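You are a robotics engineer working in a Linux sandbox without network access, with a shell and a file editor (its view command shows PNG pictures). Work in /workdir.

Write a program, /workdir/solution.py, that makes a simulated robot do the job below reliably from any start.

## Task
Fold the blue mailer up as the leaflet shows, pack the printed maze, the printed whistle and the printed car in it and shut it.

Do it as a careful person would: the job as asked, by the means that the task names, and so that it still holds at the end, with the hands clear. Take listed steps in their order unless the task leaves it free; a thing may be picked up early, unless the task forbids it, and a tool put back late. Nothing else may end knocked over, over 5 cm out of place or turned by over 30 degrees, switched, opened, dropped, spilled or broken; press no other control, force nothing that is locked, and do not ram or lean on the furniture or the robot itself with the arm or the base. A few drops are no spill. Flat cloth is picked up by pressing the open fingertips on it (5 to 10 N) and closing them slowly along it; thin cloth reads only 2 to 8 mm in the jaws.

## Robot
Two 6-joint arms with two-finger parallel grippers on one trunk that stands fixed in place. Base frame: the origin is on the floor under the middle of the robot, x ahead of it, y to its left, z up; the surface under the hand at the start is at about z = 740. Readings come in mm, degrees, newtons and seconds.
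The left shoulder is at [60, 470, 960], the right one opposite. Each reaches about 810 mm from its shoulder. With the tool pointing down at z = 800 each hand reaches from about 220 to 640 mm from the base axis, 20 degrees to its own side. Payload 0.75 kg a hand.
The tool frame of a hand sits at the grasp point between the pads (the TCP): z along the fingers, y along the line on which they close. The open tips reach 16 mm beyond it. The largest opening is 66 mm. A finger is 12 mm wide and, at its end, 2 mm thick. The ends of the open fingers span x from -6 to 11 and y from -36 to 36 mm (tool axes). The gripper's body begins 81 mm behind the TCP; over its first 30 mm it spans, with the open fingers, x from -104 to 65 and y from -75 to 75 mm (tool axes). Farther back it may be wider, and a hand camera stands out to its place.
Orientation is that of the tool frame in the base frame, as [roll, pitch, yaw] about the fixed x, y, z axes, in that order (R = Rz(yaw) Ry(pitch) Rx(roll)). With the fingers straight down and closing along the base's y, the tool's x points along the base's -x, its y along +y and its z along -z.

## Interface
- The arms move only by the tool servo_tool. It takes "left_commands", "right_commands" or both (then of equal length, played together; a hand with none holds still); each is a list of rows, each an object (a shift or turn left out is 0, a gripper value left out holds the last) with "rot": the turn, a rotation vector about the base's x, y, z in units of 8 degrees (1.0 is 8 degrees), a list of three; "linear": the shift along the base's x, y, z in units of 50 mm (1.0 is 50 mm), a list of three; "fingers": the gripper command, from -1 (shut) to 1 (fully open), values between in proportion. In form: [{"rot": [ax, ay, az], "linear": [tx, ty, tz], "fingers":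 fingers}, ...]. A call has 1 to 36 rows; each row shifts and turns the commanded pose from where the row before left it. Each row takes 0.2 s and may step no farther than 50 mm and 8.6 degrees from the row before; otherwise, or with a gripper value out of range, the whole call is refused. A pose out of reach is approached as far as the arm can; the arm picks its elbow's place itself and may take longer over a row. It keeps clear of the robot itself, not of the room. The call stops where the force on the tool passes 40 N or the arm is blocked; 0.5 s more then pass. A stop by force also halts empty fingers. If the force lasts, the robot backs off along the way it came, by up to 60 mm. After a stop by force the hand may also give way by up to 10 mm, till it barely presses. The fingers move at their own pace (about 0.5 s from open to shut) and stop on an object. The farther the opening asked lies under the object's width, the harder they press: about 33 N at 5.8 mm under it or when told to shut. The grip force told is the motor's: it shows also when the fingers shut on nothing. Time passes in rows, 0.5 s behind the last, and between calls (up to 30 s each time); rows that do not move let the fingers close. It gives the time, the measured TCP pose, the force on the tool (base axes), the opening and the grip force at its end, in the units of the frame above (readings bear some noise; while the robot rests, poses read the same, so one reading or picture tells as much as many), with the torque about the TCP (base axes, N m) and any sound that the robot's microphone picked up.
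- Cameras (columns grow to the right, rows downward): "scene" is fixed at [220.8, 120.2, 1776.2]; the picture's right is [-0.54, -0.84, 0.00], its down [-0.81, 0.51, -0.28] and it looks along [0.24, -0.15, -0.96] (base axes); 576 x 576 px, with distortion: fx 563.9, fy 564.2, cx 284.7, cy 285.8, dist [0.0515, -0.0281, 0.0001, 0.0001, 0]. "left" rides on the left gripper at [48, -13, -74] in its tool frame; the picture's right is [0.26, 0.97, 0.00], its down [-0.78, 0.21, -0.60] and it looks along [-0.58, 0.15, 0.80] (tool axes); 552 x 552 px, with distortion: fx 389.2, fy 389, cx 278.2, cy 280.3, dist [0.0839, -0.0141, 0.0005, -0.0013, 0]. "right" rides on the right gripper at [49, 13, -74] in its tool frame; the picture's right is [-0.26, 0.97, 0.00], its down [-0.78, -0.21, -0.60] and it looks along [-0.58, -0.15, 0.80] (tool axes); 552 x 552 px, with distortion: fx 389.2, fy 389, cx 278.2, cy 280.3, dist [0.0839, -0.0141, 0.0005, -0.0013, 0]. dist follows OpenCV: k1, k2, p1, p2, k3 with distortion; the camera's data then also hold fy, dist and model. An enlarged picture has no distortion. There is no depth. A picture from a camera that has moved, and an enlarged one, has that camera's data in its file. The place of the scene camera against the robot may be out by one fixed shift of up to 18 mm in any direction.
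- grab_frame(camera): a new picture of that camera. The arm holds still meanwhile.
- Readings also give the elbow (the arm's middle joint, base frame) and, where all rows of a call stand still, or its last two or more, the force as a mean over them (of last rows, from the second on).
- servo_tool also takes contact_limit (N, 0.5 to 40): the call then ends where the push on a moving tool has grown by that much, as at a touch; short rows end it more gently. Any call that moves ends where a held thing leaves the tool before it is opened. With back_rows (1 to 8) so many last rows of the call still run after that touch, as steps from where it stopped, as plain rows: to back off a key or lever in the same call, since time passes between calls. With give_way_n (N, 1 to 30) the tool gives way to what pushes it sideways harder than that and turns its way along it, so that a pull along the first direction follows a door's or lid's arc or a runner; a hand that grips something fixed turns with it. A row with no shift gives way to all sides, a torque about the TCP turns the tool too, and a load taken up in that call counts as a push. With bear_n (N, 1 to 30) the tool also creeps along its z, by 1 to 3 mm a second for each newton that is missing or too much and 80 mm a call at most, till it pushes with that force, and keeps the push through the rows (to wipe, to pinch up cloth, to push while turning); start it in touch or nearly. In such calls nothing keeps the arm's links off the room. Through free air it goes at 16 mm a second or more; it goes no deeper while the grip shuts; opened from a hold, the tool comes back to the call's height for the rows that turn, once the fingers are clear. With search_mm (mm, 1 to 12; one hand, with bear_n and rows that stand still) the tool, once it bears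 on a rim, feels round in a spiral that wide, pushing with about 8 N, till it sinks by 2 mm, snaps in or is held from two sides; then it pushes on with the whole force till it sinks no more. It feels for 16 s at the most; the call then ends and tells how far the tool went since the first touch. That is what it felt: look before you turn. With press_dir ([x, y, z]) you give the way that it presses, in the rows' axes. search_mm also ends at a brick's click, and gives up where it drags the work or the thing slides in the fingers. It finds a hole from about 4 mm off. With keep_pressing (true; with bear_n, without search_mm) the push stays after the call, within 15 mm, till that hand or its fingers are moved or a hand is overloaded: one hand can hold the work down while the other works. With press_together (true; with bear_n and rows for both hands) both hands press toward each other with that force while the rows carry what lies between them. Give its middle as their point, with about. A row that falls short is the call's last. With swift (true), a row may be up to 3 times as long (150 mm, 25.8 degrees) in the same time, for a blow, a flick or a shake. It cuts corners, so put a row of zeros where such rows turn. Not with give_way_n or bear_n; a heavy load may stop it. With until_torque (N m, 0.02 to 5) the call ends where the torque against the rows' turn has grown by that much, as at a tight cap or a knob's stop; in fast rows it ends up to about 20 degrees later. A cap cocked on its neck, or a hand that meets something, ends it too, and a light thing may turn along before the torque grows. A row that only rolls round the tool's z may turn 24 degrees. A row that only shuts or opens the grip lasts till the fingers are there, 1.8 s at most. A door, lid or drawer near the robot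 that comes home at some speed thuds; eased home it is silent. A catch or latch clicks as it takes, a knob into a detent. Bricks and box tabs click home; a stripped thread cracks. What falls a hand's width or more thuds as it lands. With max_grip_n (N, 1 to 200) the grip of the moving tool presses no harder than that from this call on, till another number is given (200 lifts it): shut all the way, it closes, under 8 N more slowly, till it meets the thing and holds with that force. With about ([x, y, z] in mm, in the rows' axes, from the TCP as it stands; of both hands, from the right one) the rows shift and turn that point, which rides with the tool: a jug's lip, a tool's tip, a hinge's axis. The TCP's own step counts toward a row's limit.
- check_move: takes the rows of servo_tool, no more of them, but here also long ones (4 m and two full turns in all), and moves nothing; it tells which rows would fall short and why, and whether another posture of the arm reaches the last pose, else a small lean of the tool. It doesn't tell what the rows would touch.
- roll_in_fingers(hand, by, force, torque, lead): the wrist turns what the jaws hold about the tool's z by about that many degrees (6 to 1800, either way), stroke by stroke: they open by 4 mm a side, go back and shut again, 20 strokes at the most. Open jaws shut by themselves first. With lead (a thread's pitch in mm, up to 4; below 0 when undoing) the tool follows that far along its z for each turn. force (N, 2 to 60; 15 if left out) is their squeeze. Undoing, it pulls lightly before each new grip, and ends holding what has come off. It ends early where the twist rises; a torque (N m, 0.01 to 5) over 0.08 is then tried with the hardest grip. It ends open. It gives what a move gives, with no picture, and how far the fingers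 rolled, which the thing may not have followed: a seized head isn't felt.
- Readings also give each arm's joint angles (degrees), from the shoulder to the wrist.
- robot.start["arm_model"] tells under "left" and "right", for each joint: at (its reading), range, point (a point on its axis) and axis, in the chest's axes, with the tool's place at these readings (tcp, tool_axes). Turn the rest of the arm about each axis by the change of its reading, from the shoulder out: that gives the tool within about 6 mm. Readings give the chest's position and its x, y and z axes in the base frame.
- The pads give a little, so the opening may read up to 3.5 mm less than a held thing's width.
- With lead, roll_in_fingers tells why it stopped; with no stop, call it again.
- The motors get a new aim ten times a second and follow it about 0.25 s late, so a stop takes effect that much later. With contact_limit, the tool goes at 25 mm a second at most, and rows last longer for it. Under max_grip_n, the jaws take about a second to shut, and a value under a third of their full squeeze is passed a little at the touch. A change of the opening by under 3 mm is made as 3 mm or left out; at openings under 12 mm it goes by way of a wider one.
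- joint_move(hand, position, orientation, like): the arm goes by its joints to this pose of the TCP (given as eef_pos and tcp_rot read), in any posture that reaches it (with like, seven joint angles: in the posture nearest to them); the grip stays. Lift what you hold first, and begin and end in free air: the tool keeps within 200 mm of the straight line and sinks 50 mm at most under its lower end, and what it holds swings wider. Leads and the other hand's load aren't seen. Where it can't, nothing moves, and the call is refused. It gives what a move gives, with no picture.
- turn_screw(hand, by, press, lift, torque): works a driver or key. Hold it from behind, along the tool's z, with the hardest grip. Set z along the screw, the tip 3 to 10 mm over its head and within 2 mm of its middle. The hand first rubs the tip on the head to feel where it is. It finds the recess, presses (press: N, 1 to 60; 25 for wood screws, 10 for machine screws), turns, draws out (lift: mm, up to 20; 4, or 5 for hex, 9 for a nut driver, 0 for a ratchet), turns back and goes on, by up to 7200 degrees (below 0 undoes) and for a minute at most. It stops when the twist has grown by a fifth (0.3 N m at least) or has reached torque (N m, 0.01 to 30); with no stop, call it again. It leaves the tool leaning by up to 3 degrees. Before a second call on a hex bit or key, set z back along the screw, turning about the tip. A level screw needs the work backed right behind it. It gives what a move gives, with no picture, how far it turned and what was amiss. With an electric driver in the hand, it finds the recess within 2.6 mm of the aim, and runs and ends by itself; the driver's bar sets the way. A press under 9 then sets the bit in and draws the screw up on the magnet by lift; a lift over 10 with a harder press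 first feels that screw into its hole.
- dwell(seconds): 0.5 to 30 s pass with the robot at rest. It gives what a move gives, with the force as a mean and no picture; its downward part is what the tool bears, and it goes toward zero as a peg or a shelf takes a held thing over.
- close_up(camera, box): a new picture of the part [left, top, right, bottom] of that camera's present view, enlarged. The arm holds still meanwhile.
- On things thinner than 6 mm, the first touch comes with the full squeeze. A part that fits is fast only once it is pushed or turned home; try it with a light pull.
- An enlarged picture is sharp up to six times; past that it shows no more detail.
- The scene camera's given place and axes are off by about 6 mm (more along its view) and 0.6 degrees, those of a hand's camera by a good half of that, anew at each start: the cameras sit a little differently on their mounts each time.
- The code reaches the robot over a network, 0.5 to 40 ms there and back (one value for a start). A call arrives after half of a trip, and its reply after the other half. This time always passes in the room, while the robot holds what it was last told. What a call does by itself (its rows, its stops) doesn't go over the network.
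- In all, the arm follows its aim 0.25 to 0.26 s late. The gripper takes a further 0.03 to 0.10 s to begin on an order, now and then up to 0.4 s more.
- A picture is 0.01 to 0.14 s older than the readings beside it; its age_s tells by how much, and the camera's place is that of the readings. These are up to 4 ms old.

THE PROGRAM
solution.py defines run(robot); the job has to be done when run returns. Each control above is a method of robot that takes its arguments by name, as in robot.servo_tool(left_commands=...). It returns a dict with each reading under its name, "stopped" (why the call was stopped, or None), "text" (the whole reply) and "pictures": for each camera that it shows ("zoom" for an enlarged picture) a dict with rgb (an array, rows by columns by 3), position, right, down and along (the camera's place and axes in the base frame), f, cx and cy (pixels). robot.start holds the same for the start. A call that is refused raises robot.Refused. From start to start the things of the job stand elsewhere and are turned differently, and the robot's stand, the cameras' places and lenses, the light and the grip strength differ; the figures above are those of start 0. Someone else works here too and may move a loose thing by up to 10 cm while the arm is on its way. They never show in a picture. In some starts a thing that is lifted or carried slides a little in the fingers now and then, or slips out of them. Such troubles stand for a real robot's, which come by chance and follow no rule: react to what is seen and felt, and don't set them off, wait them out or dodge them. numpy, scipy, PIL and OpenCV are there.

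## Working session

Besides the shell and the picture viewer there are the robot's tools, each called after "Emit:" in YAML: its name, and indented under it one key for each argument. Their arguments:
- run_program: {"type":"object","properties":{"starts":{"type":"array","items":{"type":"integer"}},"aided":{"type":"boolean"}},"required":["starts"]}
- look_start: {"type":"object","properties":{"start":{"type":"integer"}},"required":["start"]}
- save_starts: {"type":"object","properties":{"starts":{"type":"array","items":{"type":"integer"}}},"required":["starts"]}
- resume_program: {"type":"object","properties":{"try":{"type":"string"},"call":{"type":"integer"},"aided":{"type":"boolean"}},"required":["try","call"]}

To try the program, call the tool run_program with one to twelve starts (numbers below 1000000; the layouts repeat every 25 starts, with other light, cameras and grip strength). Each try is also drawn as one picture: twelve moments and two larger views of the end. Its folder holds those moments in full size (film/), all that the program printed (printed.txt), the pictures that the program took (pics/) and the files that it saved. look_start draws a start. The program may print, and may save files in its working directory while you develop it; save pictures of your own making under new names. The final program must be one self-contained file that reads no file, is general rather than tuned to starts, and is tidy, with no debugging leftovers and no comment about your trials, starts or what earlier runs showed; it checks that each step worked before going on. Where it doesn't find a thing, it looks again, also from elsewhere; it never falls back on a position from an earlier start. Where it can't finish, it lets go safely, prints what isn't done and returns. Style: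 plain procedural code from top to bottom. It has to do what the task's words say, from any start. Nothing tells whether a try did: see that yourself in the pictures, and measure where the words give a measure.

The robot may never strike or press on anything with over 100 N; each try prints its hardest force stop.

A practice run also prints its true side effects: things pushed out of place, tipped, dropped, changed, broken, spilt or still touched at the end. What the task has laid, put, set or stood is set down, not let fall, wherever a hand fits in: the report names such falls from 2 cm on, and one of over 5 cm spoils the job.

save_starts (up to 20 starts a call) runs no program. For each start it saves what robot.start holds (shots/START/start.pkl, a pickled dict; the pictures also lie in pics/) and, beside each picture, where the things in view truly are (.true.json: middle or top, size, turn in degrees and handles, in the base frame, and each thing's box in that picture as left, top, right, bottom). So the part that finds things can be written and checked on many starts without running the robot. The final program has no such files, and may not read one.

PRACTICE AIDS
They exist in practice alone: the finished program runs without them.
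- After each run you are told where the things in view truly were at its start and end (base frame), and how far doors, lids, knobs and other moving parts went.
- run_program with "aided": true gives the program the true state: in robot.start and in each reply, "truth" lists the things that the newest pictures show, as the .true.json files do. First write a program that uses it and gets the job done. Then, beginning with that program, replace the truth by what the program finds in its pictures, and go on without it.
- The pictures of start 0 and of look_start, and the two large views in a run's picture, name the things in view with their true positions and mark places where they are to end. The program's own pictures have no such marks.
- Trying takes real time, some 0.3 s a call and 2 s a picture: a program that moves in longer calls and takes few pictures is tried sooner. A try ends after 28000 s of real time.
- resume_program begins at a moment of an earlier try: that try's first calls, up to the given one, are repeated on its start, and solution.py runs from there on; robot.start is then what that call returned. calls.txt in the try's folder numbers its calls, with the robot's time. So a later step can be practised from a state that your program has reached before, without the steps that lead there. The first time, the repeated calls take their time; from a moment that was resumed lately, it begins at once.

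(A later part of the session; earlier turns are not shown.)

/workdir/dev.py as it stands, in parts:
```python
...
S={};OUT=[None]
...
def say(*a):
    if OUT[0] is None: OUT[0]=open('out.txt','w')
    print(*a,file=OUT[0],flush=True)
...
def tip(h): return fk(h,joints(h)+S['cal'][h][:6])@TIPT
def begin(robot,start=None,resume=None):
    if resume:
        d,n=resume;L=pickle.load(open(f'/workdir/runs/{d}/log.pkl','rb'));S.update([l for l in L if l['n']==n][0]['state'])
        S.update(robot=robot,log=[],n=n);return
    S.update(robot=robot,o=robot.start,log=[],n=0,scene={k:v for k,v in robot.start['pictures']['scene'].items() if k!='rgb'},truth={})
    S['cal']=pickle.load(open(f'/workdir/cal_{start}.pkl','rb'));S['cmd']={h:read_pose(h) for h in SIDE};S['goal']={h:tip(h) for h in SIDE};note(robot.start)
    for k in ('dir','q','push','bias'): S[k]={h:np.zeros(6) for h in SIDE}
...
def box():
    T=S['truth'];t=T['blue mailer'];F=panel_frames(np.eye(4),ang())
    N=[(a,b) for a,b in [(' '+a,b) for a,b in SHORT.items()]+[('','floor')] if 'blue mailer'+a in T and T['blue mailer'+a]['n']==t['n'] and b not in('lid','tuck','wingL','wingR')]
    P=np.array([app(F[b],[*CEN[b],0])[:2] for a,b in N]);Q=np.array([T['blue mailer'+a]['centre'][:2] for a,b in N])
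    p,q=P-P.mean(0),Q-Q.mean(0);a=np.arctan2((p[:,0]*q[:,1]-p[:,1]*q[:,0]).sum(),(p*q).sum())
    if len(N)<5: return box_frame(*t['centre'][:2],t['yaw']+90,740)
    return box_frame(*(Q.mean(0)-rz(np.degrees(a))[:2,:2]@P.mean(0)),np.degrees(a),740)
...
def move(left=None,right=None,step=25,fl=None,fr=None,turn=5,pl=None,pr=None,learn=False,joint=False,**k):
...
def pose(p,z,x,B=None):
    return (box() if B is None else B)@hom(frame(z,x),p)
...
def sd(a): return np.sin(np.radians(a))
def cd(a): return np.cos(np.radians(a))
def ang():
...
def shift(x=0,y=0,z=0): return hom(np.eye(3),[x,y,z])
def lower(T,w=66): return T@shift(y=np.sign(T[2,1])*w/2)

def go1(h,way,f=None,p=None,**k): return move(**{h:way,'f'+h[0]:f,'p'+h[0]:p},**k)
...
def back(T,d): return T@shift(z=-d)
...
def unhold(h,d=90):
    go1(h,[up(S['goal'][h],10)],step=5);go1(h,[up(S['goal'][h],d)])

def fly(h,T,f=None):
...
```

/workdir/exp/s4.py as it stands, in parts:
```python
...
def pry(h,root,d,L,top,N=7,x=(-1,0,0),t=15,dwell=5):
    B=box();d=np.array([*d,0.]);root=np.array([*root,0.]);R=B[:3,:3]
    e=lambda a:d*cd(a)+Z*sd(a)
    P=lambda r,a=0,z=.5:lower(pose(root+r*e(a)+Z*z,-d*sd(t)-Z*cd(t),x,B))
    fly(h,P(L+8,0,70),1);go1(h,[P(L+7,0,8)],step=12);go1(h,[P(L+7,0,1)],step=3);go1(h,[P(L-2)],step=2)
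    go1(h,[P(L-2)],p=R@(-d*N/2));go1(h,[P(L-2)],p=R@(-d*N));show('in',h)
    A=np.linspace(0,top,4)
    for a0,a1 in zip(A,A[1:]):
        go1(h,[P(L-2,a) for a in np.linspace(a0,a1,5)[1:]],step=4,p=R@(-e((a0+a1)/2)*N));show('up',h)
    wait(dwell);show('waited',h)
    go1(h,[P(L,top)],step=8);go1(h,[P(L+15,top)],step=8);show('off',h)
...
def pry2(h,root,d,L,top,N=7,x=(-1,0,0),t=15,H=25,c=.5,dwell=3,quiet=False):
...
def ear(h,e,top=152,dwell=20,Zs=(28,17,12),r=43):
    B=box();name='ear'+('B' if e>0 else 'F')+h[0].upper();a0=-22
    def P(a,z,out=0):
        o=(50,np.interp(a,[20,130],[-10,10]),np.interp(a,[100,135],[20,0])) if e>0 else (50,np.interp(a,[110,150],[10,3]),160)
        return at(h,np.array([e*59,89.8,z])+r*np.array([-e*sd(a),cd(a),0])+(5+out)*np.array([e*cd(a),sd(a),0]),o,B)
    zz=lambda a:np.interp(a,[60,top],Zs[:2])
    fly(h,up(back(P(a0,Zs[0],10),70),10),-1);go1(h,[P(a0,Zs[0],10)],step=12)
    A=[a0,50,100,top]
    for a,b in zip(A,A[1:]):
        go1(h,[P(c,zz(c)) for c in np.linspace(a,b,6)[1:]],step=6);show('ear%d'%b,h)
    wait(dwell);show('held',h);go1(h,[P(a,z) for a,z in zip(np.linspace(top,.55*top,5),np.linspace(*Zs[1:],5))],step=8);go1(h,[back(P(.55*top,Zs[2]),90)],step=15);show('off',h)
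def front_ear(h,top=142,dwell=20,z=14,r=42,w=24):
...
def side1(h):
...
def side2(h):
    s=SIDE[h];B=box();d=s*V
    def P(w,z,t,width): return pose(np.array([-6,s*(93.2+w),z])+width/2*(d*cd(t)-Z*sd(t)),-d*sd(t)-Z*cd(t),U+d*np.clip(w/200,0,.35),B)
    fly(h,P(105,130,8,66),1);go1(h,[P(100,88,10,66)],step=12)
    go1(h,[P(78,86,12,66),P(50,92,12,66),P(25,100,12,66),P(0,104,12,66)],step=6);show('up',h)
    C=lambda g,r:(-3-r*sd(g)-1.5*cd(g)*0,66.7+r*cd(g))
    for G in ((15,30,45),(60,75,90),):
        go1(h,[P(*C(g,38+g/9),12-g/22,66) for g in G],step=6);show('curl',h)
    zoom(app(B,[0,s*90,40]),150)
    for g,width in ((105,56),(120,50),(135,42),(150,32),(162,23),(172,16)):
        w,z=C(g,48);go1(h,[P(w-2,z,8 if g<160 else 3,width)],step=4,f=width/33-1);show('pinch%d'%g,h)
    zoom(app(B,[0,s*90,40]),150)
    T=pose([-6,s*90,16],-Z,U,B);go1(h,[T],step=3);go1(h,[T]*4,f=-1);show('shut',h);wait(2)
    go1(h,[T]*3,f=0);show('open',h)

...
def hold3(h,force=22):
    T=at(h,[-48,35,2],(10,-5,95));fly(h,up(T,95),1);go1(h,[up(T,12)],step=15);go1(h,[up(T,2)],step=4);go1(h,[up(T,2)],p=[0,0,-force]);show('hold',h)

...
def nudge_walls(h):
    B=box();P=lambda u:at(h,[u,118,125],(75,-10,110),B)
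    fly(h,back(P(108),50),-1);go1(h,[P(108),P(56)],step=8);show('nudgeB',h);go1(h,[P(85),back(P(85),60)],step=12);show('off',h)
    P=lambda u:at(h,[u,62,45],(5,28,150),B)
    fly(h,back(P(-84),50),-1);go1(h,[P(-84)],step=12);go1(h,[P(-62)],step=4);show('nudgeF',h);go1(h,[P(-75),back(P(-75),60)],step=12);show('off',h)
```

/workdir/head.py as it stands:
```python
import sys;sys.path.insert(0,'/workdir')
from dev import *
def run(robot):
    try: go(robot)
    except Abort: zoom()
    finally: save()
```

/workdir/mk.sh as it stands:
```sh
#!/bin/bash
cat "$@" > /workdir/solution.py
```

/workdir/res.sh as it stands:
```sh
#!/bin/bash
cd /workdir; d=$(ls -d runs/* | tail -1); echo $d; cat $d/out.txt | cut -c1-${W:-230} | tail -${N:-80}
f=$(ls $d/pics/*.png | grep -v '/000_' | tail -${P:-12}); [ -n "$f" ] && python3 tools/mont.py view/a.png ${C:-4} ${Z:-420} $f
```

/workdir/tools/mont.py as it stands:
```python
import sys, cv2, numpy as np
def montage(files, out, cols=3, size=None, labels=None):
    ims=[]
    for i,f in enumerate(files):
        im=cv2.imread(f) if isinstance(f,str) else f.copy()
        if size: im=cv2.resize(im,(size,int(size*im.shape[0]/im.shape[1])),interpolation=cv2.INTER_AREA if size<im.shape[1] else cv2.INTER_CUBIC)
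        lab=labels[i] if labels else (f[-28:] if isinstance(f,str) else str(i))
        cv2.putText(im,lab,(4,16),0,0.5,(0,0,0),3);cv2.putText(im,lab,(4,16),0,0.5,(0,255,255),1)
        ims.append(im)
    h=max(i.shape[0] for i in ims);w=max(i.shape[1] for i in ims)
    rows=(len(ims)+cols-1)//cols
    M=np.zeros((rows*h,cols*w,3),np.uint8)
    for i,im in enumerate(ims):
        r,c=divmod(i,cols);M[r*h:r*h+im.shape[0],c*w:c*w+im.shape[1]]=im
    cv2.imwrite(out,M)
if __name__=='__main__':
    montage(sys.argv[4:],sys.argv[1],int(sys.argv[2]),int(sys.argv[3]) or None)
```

Emit:
resume_program:
  try: "042_start3"
  call: 113
  aided: true

```text
start 3: the program ran to its end; ended at 519 s after 62 calls; force stops 0; side effects: order box is still touched; order box left front ear is still touched; picture: runs/046_start3/film.png
truly, at the start (base frame, mm): blue mailer middle [325.0, -43.0, 741.0], turned -85.0 degrees; printed maze middle [397.0, 268.0, 748.0], turned -177.0 degrees; blue mailer inside top [329.0, -43.0, 743.0], turned -85.0 degrees; printed whistle middle [603.0, 107.0, 748.0], turned -79.0 degrees; printed car middle [510.0, 215.0, 749.0], turned -163.0 degrees; blue mailer back wall middle [417.0, -36.0, 741.0], turned to -0.0 degrees (shut 90.0, open 0.0); blue mailer right outer wall middle [336.0, -169.0, 741.0], turned to -0.0 degrees (shut 90.0, open 0.0); blue mailer front wall middle [234.0, -51.0, 741.0], turned to 0.0 degrees (shut 90.0, open 0.0); blue mailer right back ear middle [425.0, -152.0, 741.0], turned to 0.0 degrees (shut 90.0, open 0.0); blue mailer left outer wall middle [315.0, 82.0, 741.0], turned to -0.0 degrees (shut 90.0, open 0.0); blue mailer right wall top middle [339.0, -205.0, 741.0], turned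 to 0.0 degrees (shut 90.0, open 0.0); blue mailer left back ear middle [406.0, 80.0, 741.0], turned to 0.0 degrees (shut 90.0, open 0.0); blue mailer right front ear middle [245.0, -167.0, 741.0], turned to -0.0 degrees (shut 90.0, open 0.0); blue mailer lid middle [506.0, -29.0, 741.0], turned to -0.0 degrees (shut 90.0, open 0.0); blue mailer left front ear middle [226.0, 65.0, 741.0], turned to -0.0 degrees (shut 90.0, open 0.0); blue mailer right lid wing middle [515.0, -134.0, 741.0], turned to 0.0 degrees (shut 90.0, open 0.0)
truly, at the end (base frame, mm): blue mailer middle [391.0, -89.0, 741.0], turned -87.0 degrees; printed maze middle [397.0, 268.0, 748.0], turned -177.0 degrees; blue mailer inside top [395.0, -89.0, 743.0], turned -87.0 degrees; printed whistle middle [603.0, 107.0, 748.0], turned -79.0 degrees; printed car middle [510.0, 215.0, 749.0], turned -163.0 degrees; blue mailer left front ear middle [348.0, 14.0, 772.0], turned to 55.1 degrees (shut 90.0, open 0.0); blue mailer front wall middle [332.0, -93.0, 774.0], turned to 90.6 degrees (shut 90.0, open 0.0); blue mailer left back ear middle [420.0, 2.0, 774.0], turned to 91.0 degrees (shut 90.0, open 0.0); blue mailer right front ear middle [363.0, -179.0, 772.0], turned to 94.6 degrees (shut 90.0, open 0.0); blue mailer left outer wall middle [384.0, 37.0, 742.0], turned to 0.0 degrees (shut 90.0, open 0.0); blue mailer left wall top middle [382.0, 72.0, 742.0], turned to 0.4 degrees (shut 90.0, open 0.0); blue mailer right back ear middle [430.0, -176.0, 774.0], turned to 92.0 degrees (shut 90.0, open 0.0); blue mailer right outer wall middle [398.0, -215.0, 742.0], turned to 0.1 degrees (shut 90.0, open 0.0); blue mailer back wall middle [451.0, -86.0, 774.0], turned to 87.1 degrees (shut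 90.0, open 0.0); blue mailer left lid wing middle [448.0, 20.0, 864.0], turned to 1.2 degrees (shut 90.0, open 0.0); blue mailer left inner wall middle [380.0, 108.0, 742.0], turned to 0.4 degrees (shut 90.0, open 0.0)
truly, parts that move: blue mailer back wall turns from 90 (shut) to 0 (open) degrees: -0 at the start, -0 to 92.3 on the way, 87.1 at the end; blue mailer right outer wall turns from 90 (shut) to 0 (open) degrees: -0 at the start, -0 to 0.1 on the way, 0.1 at the end; blue mailer front wall turns from 90 (shut) to 0 (open) degrees: 0 at the start, 0 to 92.3 on the way, 90.6 at the end; blue mailer right back ear turns from 90 (shut) to 0 (open) degrees: 0 at the start, 0 to 92.2 on the way, 92 at the end; blue mailer left outer wall turns from 90 (shut) to 0 (open) degrees: -0 at the start, -0.1 to -0 on the way, 0 at the end; blue mailer right wall top turns from 90 (shut) to 0 (open) degrees: 0 at the start, 0 to 0.4 on the way, 0.3 at the end; blue mailer left back ear turns from 90 (shut) to 0 (open) degrees: 0 at the start, -11.9 to 152.2 on the way, 91 at the end; blue mailer right front ear turns from 90 (shut) to 0 (open) degrees: -0 at the start, -0 to 94.7 on the way, 94.6 at the end
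```

```bash
cd /workdir; ./res.sh
```

```text
runs/046_start3
117 hold r e -3,2,2 F 1,2,38 w64 earBR=92 box=389,-90,741,3,0
122 ear50 l e 1,1,-2 F -5,5,5 w0 front=85 earFL=46 box=390,-90,741,3,0
123 ear100 l e 2,2,-1 F -4,6,4 w0 earFL=97
124 ear148 l e 1,0,2 F -3,7,4 w0 front=83 earFL=151
125 held l e 1,-1,1 F -1,3,2 w0 earFL=153
  close 126 l.rail/innerL=3 l.rail/table=7
127 off l e -0,1,0 F 5,-6,-6 w0 earFL=91
130 ear50 l e 1,3,-1 F 8,-5,-7 w0 back=87 earBL=46
131 ear100 l e 2,2,-0 F -5,6,5 w0 back=85 earBL=98
132 ear148 l e -0,0,2 F -6,6,5 w0 back=79 earBL=149
133 held l e 2,-0,1 F -2,2,3 w0 earBL=152
  close 134 l.rail/innerL=4
135 off l e -1,1,-1 F 6,-5,-6 w0 front=81 earFL=74 earBL=91
137 nudgeB l e 1,3,-2 F 9,-4,-6 w0 back=92 wingL=5
138 off l e -1,2,-1 F 8,-5,-6 w0 back=88 wingL=1
  fly gap 7
  close 139 l.rail/trunk=5
  close 140 l.rail/trunk=5
141 nudgeF l e -1,-1,1 F -3,9,2 w0 front=88
142 off l e -0,4,-2 F 1,-7,-4 w0 
148 in N=7 H=22 c=0.5 t=15 l e 1,1,0 F -2,16,4 w66 
149 up l e -5,-6,0 F -0,1,-6 w66 
152 off l e -1,2,-1 F 6,-7,-4 w66 box=390,-89,741,3,0
155 under l e 3,1,-0 F -6,4,4 w66 
157 lift l e 1,2,-1 F -6,4,3 w66 
158 arc l e 1,-1,4 F 0,1,-5 w66 box=391,-89,741,3,0
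159 arc l e 1,-3,4 F -5,7,3 w66 
160 arc l e -2,-2,3 F -6,8,1 w66 
163 arc l e 0,2,0 F 1,-0,2 w66 
164 off l e -0,3,-1 F 6,-6,-5 w66 
167 up l e 1,2,1 F -6,9,1 w66 
168 curl l e 1,2,2 F -7,11,-0 w66 
  close 169 l.cube/wingL=5 l.finger/other.cube=14
169 curl l e 1,2,3 F -7,13,0 w66 
  close 171 l.cube/wingL=5 l.finger/other.cube=12
171 pinch105 l e 2,-0,3 F -7,13,2 w56 
  close 172 l.cube/wingL=5 l.finger/other.cube=12
172 pinch120 l e 2,1,3 F 1,-3,5 w50 
  close 173 l.rail/other.cube=7 l.cube/wingL=5
173 pinch135 l e 4,1,4 F 2,-2,6 w42 front=92 earFL=68
  close 174 l.rail/other.cube=6
174 pinch150 l e 1,2,-0 F 8,-14,-3 w32 front=90 earFL=55
  close 175 l.rail/other.cube=3
```

```bash
cd /workdir; cat > exp/e20.py <<'E'
def go(robot):
    begin(robot,resume=('046_start3',142));h='left';B=box();Bi=np.linalg.inv(B);R=B[:3,:3];d=V;root=np.array([-10,158.4,0]);L=70.9
    e=lambda a:d*cd(a)+Z*sd(a)
    def rep(tag):
        T=Bi@tip(h);p=(T@shift(y=-np.sign(T[2,1])*33))[:3,3];a=ang()
        say(S['n'],tag,'v=%.1f z=%.1f'%(p[1],p[2]),'F',np.round(R.T@S['o'][h+'_ft_force']),*['%s=%.1f'%(k,a[k]) for k in ('outerL','topL','innerL')])
    first=True
    for t,N0,N1,zp in ((15,7,7,0),(15,7,7,2),(5,7,7,2),(5,6,12,2)):
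        P=lambda r,a=0,z=.5:lower(pose(root+r*e(a)+Z*z,-d*sd(t)-Z*cd(t),-U,B))
        say('--',t,N0,N1,zp)
        if first: fly(h,P(L+8,0,50),1)
        go1(h,[P(L+7,0,8)],step=12);go1(h,[P(L+7,0,1)],step=3);rep('hover')
        if first:
            for f in (2,4,7): go1(h,[P(L+7,0,0)],p=[0,0,-f]);rep('touch%d'%f)
            go1(h,[P(L+7,0,8)],step=12);go1(h,[P(L+7,0,1)],step=3)
        first=False
        go1(h,[P(L-2)],step=2,p=[0,0,-zp]);rep('at')
        go1(h,[P(L-2)]*2,p=R@(-d*N0-Z*zp));rep('in')
        for a in (3,6,12):
            go1(h,[P(L-2,a)],step=3,p=R@(-e(a)*(N1 if a>3 else N0)));rep('up%d'%a)
        go1(h,[P(L+12,12)],step=8)
E
./mk.sh head.py exp/s4.py exp/e20.py
```

```text
(no output)
```

Emit:
resume_program:
  try: "046_start3"
  call: 142
  aided: true

```text
start 3: the program ran to its end; ended at 481 s after 38 calls; force stops 0; side effects: order box is still touched; picture: runs/047_start3/film.png
truly, at the start (base frame, mm): blue mailer middle [325.0, -43.0, 741.0], turned -85.0 degrees; printed maze middle [397.0, 268.0, 748.0], turned -177.0 degrees; blue mailer inside top [329.0, -43.0, 743.0], turned -85.0 degrees; printed whistle middle [603.0, 107.0, 748.0], turned -79.0 degrees; printed car middle [510.0, 215.0, 749.0], turned -163.0 degrees; blue mailer back wall middle [417.0, -36.0, 741.0], turned to -0.0 degrees (shut 90.0, open 0.0); blue mailer right outer wall middle [336.0, -169.0, 741.0], turned to -0.0 degrees (shut 90.0, open 0.0); blue mailer front wall middle [234.0, -51.0, 741.0], turned to 0.0 degrees (shut 90.0, open 0.0); blue mailer right back ear middle [425.0, -152.0, 741.0], turned to 0.0 degrees (shut 90.0, open 0.0); blue mailer left outer wall middle [315.0, 82.0, 741.0], turned to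 -0.0 degrees (shut 90.0, open 0.0); blue mailer right wall top middle [339.0, -205.0, 741.0], turned to 0.0 degrees (shut 90.0, open 0.0); blue mailer left back ear middle [406.0, 80.0, 741.0], turned to 0.0 degrees (shut 90.0, open 0.0); blue mailer right front ear middle [245.0, -167.0, 741.0], turned to -0.0 degrees (shut 90.0, open 0.0); blue mailer lid middle [506.0, -29.0, 741.0], turned to -0.0 degrees (shut 90.0, open 0.0); blue mailer left front ear middle [226.0, 65.0, 741.0], turned to -0.0 degrees (shut 90.0, open 0.0); blue mailer right lid wing middle [515.0, -134.0, 741.0], turned to 0.0 degrees (shut 90.0, open 0.0)
truly, at the end (base frame, mm): blue mailer middle [391.0, -91.0, 741.0], turned -87.0 degrees; printed maze middle [397.0, 268.0, 748.0], turned -177.0 degrees; blue mailer inside top [395.0, -91.0, 743.0], turned -87.0 degrees; printed whistle middle [603.0, 107.0, 748.0], turned -79.0 degrees; printed car middle [510.0, 215.0, 749.0], turned -163.0 degrees; blue mailer left inner wall middle [380.0, 106.0, 742.0], turned to 0.8 degrees (shut 90.0, open 0.0); blue mailer front wall middle [331.0, -94.0, 774.0], turned to 88.7 degrees (shut 90.0, open 0.0); blue mailer right front ear middle [362.0, -180.0, 773.0], turned to 94.6 degrees (shut 90.0, open 0.0); blue mailer left wall top middle [382.0, 71.0, 742.0], turned to 0.6 degrees (shut 90.0, open 0.0); blue mailer left outer wall middle [384.0, 35.0, 741.0], turned to 0.0 degrees (shut 90.0, open 0.0); blue mailer right back ear middle [430.0, -178.0, 774.0], turned to 92.1 degrees (shut 90.0, open 0.0); blue mailer right outer wall middle [398.0, -217.0, 742.0], turned to 0.1 degrees (shut 90.0, open 0.0); blue mailer left front ear middle [351.0, 4.0, 773.0], turned to 74.2 degrees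 (shut 90.0, open 0.0); blue mailer back wall middle [451.0, -87.0, 774.0], turned to 88.0 degrees (shut 90.0, open 0.0); blue mailer left back ear middle [420.0, 0.0, 774.0], turned to 91.0 degrees (shut 90.0, open 0.0); blue mailer right wall top middle [400.0, -252.0, 742.0], turned to 0.3 degrees (shut 90.0, open 0.0)
truly, parts that move: blue mailer back wall turns from 90 (shut) to 0 (open) degrees: -0 at the start, -0 to 92.3 on the way, 88 at the end; blue mailer right outer wall turns from 90 (shut) to 0 (open) degrees: -0 at the start, -0 to 0.1 on the way, 0.1 at the end; blue mailer front wall turns from 90 (shut) to 0 (open) degrees: 0 at the start, 0 to 88.7 on the way, 88.7 at the end; blue mailer right back ear turns from 90 (shut) to 0 (open) degrees: 0 at the start, 0 to 92.2 on the way, 92.1 at the end; blue mailer left outer wall turns from 90 (shut) to 0 (open) degrees: -0 at the start, -0.1 to 2.4 on the way, 0 at the end; blue mailer right wall top turns from 90 (shut) to 0 (open) degrees: 0 at the start, 0 to 0.4 on the way, 0.3 at the end; blue mailer left back ear turns from 90 (shut) to 0 (open) degrees: 0 at the start, -11.9 to 152.2 on the way, 91 at the end; blue mailer right front ear turns from 90 (shut) to 0 (open) degrees: -0 at the start, -0 to 94.7 on the way, 94.6 at the end
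```

```bash
cd /workdir; ./res.sh
```

```text
runs/047_start3
-- 15 7 7 0
145 hover v=238.9 z=-0.1 F [-0. -1.  3.] outerL=0.0 topL=1.1 innerL=0.1
146 touch2 v=238.9 z=-1.1 F [-2.  4.  7.] outerL=0.0 topL=1.1 innerL=0.1
147 touch4 v=239.2 z=-1.2 F [ 2. -1. 10.] outerL=0.0 topL=1.1 innerL=0.1
148 touch7 v=239.1 z=-1.2 F [ 2. -1. 15.] outerL=0.0 topL=1.1 innerL=0.1
151 at v=229.7 z=1.1 F [-5.  8.  2.] outerL=0.0 topL=0.9 innerL=0.1
152 in v=228.8 z=0.4 F [-7. 18.  3.] outerL=0.0 topL=0.0 innerL=0.1
153 up3 v=228.8 z=2.0 F [ 1. 13. -5.] outerL=0.6 topL=0.1 innerL=0.0
154 up6 v=228.5 z=5.4 F [ 2. 11. -6.] outerL=0.0 topL=2.2 innerL=2.4
155 up12 v=227.6 z=13.0 F [ 2.  5. -7.] outerL=-0.0 topL=4.1 innerL=4.6
-- 15 7 7 2
158 hover v=235.0 z=3.0 F [-3.  3.  3.] outerL=0.0 topL=0.4 innerL=0.4
159 at v=230.2 z=-0.9 F [-6.  7.  2.] outerL=0.0 topL=0.4 innerL=0.4
160 in v=228.9 z=-0.5 F [-4. 16.  2.] outerL=0.1 topL=0.4 innerL=0.4
161 up3 v=228.6 z=2.5 F [-0. 13. -6.] outerL=1.3 topL=0.4 innerL=0.4
162 up6 v=228.6 z=5.4 F [ 1. 10. -6.] outerL=2.4 topL=0.4 innerL=0.4
163 up12 v=227.7 z=12.5 F [-1. 10. -5.] outerL=0.6 topL=5.5 innerL=5.4
-- 5 7 7 2
166 hover v=236.3 z=2.3 F [-5.  6.  4.] outerL=0.0 topL=0.7 innerL=0.8
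167 at v=229.8 z=-0.4 F [-5.  7.  3.] outerL=0.0 topL=0.7 innerL=0.8
168 in v=229.2 z=-1.1 F [-4. 18.  3.] outerL=0.0 topL=0.4 innerL=0.4
169 up3 v=229.0 z=1.0 F [-0. 12. -6.] outerL=0.9 topL=0.3 innerL=0.3
170 up6 v=229.1 z=4.0 F [ 2. 11. -7.] outerL=2.1 topL=0.3 innerL=0.3
171 up12 v=228.0 z=11.6 F [-1. 13. -5.] outerL=-0.0 topL=5.8 innerL=5.9
-- 5 6 12 2
174 hover v=235.3 z=2.8 F [-5.  5.  3.] outerL=0.0 topL=0.6 innerL=0.8
175 at v=230.0 z=-0.3 F [-6.  9.  2.] outerL=0.0 topL=0.6 innerL=0.7
176 in v=228.9 z=-0.4 F [-3. 14.  3.] outerL=0.0 topL=0.6 innerL=0.6
177 up3 v=228.9 z=0.9 F [ 3.  7. -6.] outerL=0.5 topL=0.6 innerL=0.6
178 up6 v=228.1 z=3.1 F [ 4. 16. -6.] outerL=1.3 topL=0.6 innerL=0.6
179 up12 v=227.4 z=9.7 F [ 1. 19. -5.] outerL=-0.0 topL=4.6 innerL=5.0ls: cannot access 'runs/047_start3/pics/*.png': No such file or directory
```

```bash
cd /workdir; python3 - <<'E'
s=open('exp/s4.py').read()
s=s.replace("[-48,35,2],(10,-5,95)","[-48,45,2],(8,-5,102)")
s=s.replace("""go1(h,[P(L+7,0,1)],step=3);go1(h,[P(L-2)],step=2)
    for k in (.5,1): move(**{h:[P(L-2)],g:[G],'p'+h[0]:R@(-d*N*k),""","""go1(h,[P(L+6,0,0)],step=3,p=-2*Z);go1(h,[P(L-2,0,0)],step=2,p=-2*Z)
    for k in (.7,): move(**{h:[P(L-2,0,0)]*2,g:[G]*2,'p'+h[0]:R@(-d*N*k-2*Z),""")
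s=s.replace("np.array([-6,s*(93.2+w),z])","np.array([-12,s*(93.2+w),z])").replace("T=pose([-6,s*90,16]","T=pose([-12,s*90,16]")
s=s.replace("go1(h,[back(P(.55*top,Zs[2]),90)]","go1(h,[back(P(.55*top,Zs[2]+3,3),90)]")
s=s.replace("[u,62,45],(5,28,150)","[u,62,45],(10,20,150)")
open('exp/s4.py','w').write(s)
E
cat > exp/e19.py <<'E'
def go(robot):
    begin(robot,resume=('042_start3',113));h='right'
    hold3(h);h='left';unhold(h);ear(h,1,148,15,(19,17,16),43);ear(h,-1,148,15,(19,17,16),43);nudge_walls(h)
    pry2(h,(-10,158.4),(0,1),70.9,38,9,-U,8,22,.5,10);side1(h);side2(h)
E
./mk.sh head.py exp/s4.py exp/e19.py
```

```text
(no output)
```

Emit:
resume_program:
  try: "042_start3"
  call: 113
  aided: true

```text
start 3: the program ran to its end; ended at 529 s after 67 calls; force stops 0; side effects: order box is still touched; order box left inner is still touched; picture: runs/048_start3/film.png
truly, at the start (base frame, mm): blue mailer middle [325.0, -43.0, 741.0], turned -85.0 degrees; printed maze middle [397.0, 268.0, 748.0], turned -177.0 degrees; blue mailer inside top [329.0, -43.0, 743.0], turned -85.0 degrees; printed whistle middle [603.0, 107.0, 748.0], turned -79.0 degrees; printed car middle [510.0, 215.0, 749.0], turned -163.0 degrees; blue mailer back wall middle [417.0, -36.0, 741.0], turned to -0.0 degrees (shut 90.0, open 0.0); blue mailer right outer wall middle [336.0, -169.0, 741.0], turned to -0.0 degrees (shut 90.0, open 0.0); blue mailer front wall middle [234.0, -51.0, 741.0], turned to 0.0 degrees (shut 90.0, open 0.0); blue mailer right back ear middle [425.0, -152.0, 741.0], turned to 0.0 degrees (shut 90.0, open 0.0); blue mailer left outer wall middle [315.0, 82.0, 741.0], turned to -0.0 degrees (shut 90.0, open 0.0);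 blue mailer right wall top middle [339.0, -205.0, 741.0], turned to 0.0 degrees (shut 90.0, open 0.0); blue mailer left back ear middle [406.0, 80.0, 741.0], turned to 0.0 degrees (shut 90.0, open 0.0); blue mailer right front ear middle [245.0, -167.0, 741.0], turned to -0.0 degrees (shut 90.0, open 0.0); blue mailer lid middle [506.0, -29.0, 741.0], turned to -0.0 degrees (shut 90.0, open 0.0); blue mailer left front ear middle [226.0, 65.0, 741.0], turned to -0.0 degrees (shut 90.0, open 0.0); blue mailer right lid wing middle [515.0, -134.0, 741.0], turned to 0.0 degrees (shut 90.0, open 0.0)
truly, at the end (base frame, mm): blue mailer middle [391.0, -92.0, 741.0], turned -87.0 degrees; printed maze middle [397.0, 268.0, 748.0], turned -177.0 degrees; blue mailer inside top [395.0, -91.0, 743.0], turned -87.0 degrees; printed whistle middle [603.0, 107.0, 748.0], turned -79.0 degrees; printed car middle [510.0, 215.0, 749.0], turned -163.0 degrees; blue mailer left outer wall middle [387.0, 2.0, 774.0], turned to 88.9 degrees (shut 90.0, open 0.0); blue mailer left inner wall middle [388.0, -13.0, 778.0], turned to 96.2 degrees (shut 90.0, open 0.0); blue mailer left wall top middle [387.0, 0.0, 808.0], turned to 68.2 degrees (shut 90.0, open 0.0); blue mailer left back ear middle [421.0, 0.0, 774.0], turned to 89.6 degrees (shut 90.0, open 0.0); blue mailer right front ear middle [363.0, -181.0, 773.0], turned to 94.5 degrees (shut 90.0, open 0.0); blue mailer front wall middle [332.0, -95.0, 774.0], turned to 89.9 degrees (shut 90.0, open 0.0); blue mailer right back ear middle [430.0, -179.0, 774.0], turned to 92.0 degrees (shut 90.0, open 0.0); blue mailer right outer wall middle [397.0, -218.0, 742.0], turned to 0.3 degrees (shut 90.0, open 0.0); blue mailer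 back wall middle [452.0, -89.0, 774.0], turned to 87.7 degrees (shut 90.0, open 0.0); blue mailer left lid wing middle [449.0, 17.0, 864.0], turned to 1.3 degrees (shut 90.0, open 0.0); blue mailer right wall top middle [399.0, -253.0, 742.0], turned to 0.3 degrees (shut 90.0, open 0.0)
truly, parts that move: blue mailer back wall turns from 90 (shut) to 0 (open) degrees: -0 at the start, -0 to 92.3 on the way, 87.7 at the end; blue mailer right outer wall turns from 90 (shut) to 0 (open) degrees: -0 at the start, -0 to 0.3 on the way, 0.3 at the end; blue mailer front wall turns from 90 (shut) to 0 (open) degrees: 0 at the start, 0 to 91.2 on the way, 89.9 at the end; blue mailer right back ear turns from 90 (shut) to 0 (open) degrees: 0 at the start, 0 to 92.2 on the way, 92 at the end; blue mailer left outer wall turns from 90 (shut) to 0 (open) degrees: -0 at the start, -0.1 to 90.4 on the way, 88.9 at the end; blue mailer right wall top turns from 90 (shut) to 0 (open) degrees: 0 at the start, 0 to 0.4 on the way, 0.3 at the end; blue mailer left back ear turns from 90 (shut) to 0 (open) degrees: 0 at the start, -11.9 to 152.9 on the way, 89.6 at the end; blue mailer right front ear turns from 90 (shut) to 0 (open) degrees: -0 at the start, -0 to 94.7 on the way, 94.5 at the end
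```

```bash
cd /workdir; ./res.sh
```

```text
runs/048_start3
117 hold r e -4,2,1 F 0,1,33 w65 earBR=92 box=389,-90,741,3,0
122 ear50 l e 3,3,-2 F 8,-5,-7 w0 back=89 earBL=44 box=390,-90,741,3,0
123 ear100 l e 2,2,-0 F -5,6,5 w0 back=86 earBL=98
124 ear148 l e 1,-1,2 F -4,5,4 w0 back=78 earBL=150
125 held l e 3,-2,1 F -2,2,2 w0 earBL=152
127 off l e -0,-0,-1 F 6,-4,-6 w0 earBL=91
130 ear50 l e -1,1,-2 F -6,5,4 w0 front=88 earFL=44
131 ear100 l e 2,2,-1 F -4,8,4 w0 earFL=97
132 ear148 l e 3,1,1 F -4,8,4 w0 front=82 earFL=149
133 held l e 2,-1,1 F -1,2,2 w0 earFL=151
135 off l e 1,0,-1 F 4,-5,-6 w0 earFL=90
137 nudgeB l e 2,3,-2 F 9,-5,-6 w0 back=92 wingL=5
138 off l e -1,3,-1 F 8,-5,-6 w0 back=88 wingL=1
141 nudgeF l e 0,0,1 F -5,11,1 w0 front=91
142 off l e 1,2,-2 F 4,-11,-3 w0 
147 in N=9 H=22 c=0.5 t=8 l e 0,2,-2 F -6,19,5 w66 
148 up l e 0,-3,0 F 2,8,-2 w66 topL=14 innerL=32
151 off l e 0,2,-2 F 6,-7,-4 w66 topL=0 innerL=18
154 under l e 2,2,-0 F -5,5,5 w66 outerL=2
156 lift l e 2,5,-4 F -6,7,3 w66 outerL=14 topL=2 innerL=20
157 arc l e 1,0,-0 F 1,2,-9 w66 outerL=43 innerL=18
158 arc l e 1,0,1 F -5,9,2 w66 outerL=69
159 arc l e -0,0,2 F -5,8,2 w66 outerL=89
162 arc l e 1,2,-1 F 0,-1,3 w66 outerL=50
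163 off l e -1,3,-2 F 6,-5,-5 w66 
166 up l e 2,3,0 F -6,9,1 w66 outerL=83 innerL=21
167 curl l e 2,3,2 F -6,13,0 w66 outerL=90 topL=13 innerL=37
168 curl l e 3,2,4 F -7,12,2 w66 topL=39 innerL=49
170 pinch105 l e 3,0,5 F -7,14,4 w56 topL=47 innerL=53
171 pinch120 l e 3,1,4 F 3,-2,5 w50 topL=58 innerL=59 box=391,-90,741,3,0
  close 172 l.rail/other.cube=10
172 pinch135 l e 4,2,5 F 2,-1,6 w40 topL=69 innerL=64 box=391,-91,741,3,0
  close 173 l.rail/other.cube=10
173 pinch150 l e 5,2,4 F 9,-12,-0 w31 topL=82 innerL=68
  close 174 l.rail/other.cube=7
174 pinch162 l e 5,1,5 F -7,13,4 w23 topL=88 innerL=72
  close 175 l.rail/other.cube=9
175 pinch172 l e 5,-1,7 F 7,-13,-2 w18 front=89 topL=81 innerL=86 earBL=89
  close 177 l.rail/other.cube=6
  close 178 l.rail/other.cube=6
178 shut l e 5,1,10 F -8,16,10 w9 topL=69 innerL=110 box=391,-92,741,3,0
  close 180 l.rail/other.cube=7
180 open l e 2,1,4 F -5,11,2 w33 outerL=88 innerL=96
```

```bash
cd /workdir && ls && ls exp tools && wc -l *.py exp/s4.py exp/e19.py
```

```text
__pycache__
arm.py
cal_3.pkl
cal_6.pkl
coll.py
dev.py
exp
head.py
kin.py
lib0.py
mk.sh
model.py
pics
res.sh
runs
shots
solution.py
start0
tools
view
exp:
e1.py
e10.py
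e11.py
e12.py
e13.py
e14.py
e15.py
e16.py
e17.py
e18.py
e19.py
e2.py
e20.py
e3.py
e4.py
e5.py
e6.py
e7.py
e8.py
e9.py
s1.py
s2.py
s3.py
s4.py

tools:
__pycache__
angs.py
cal.py
cal2.py
cal3.py
cen.py
geo.py
lay.py
mont.py
plan.py
rd.py
rect.py
toolview.py
trk.py
trk2.py
trk3.py
trk4.py
trk5.py
   38 arm.py
   38 coll.py
  180 dev.py
    6 head.py
   16 kin.py
   45 lib0.py
   93 model.py
  169 solution.py
  159 exp/s4.py
    4 exp/e19.py
  748 total
```

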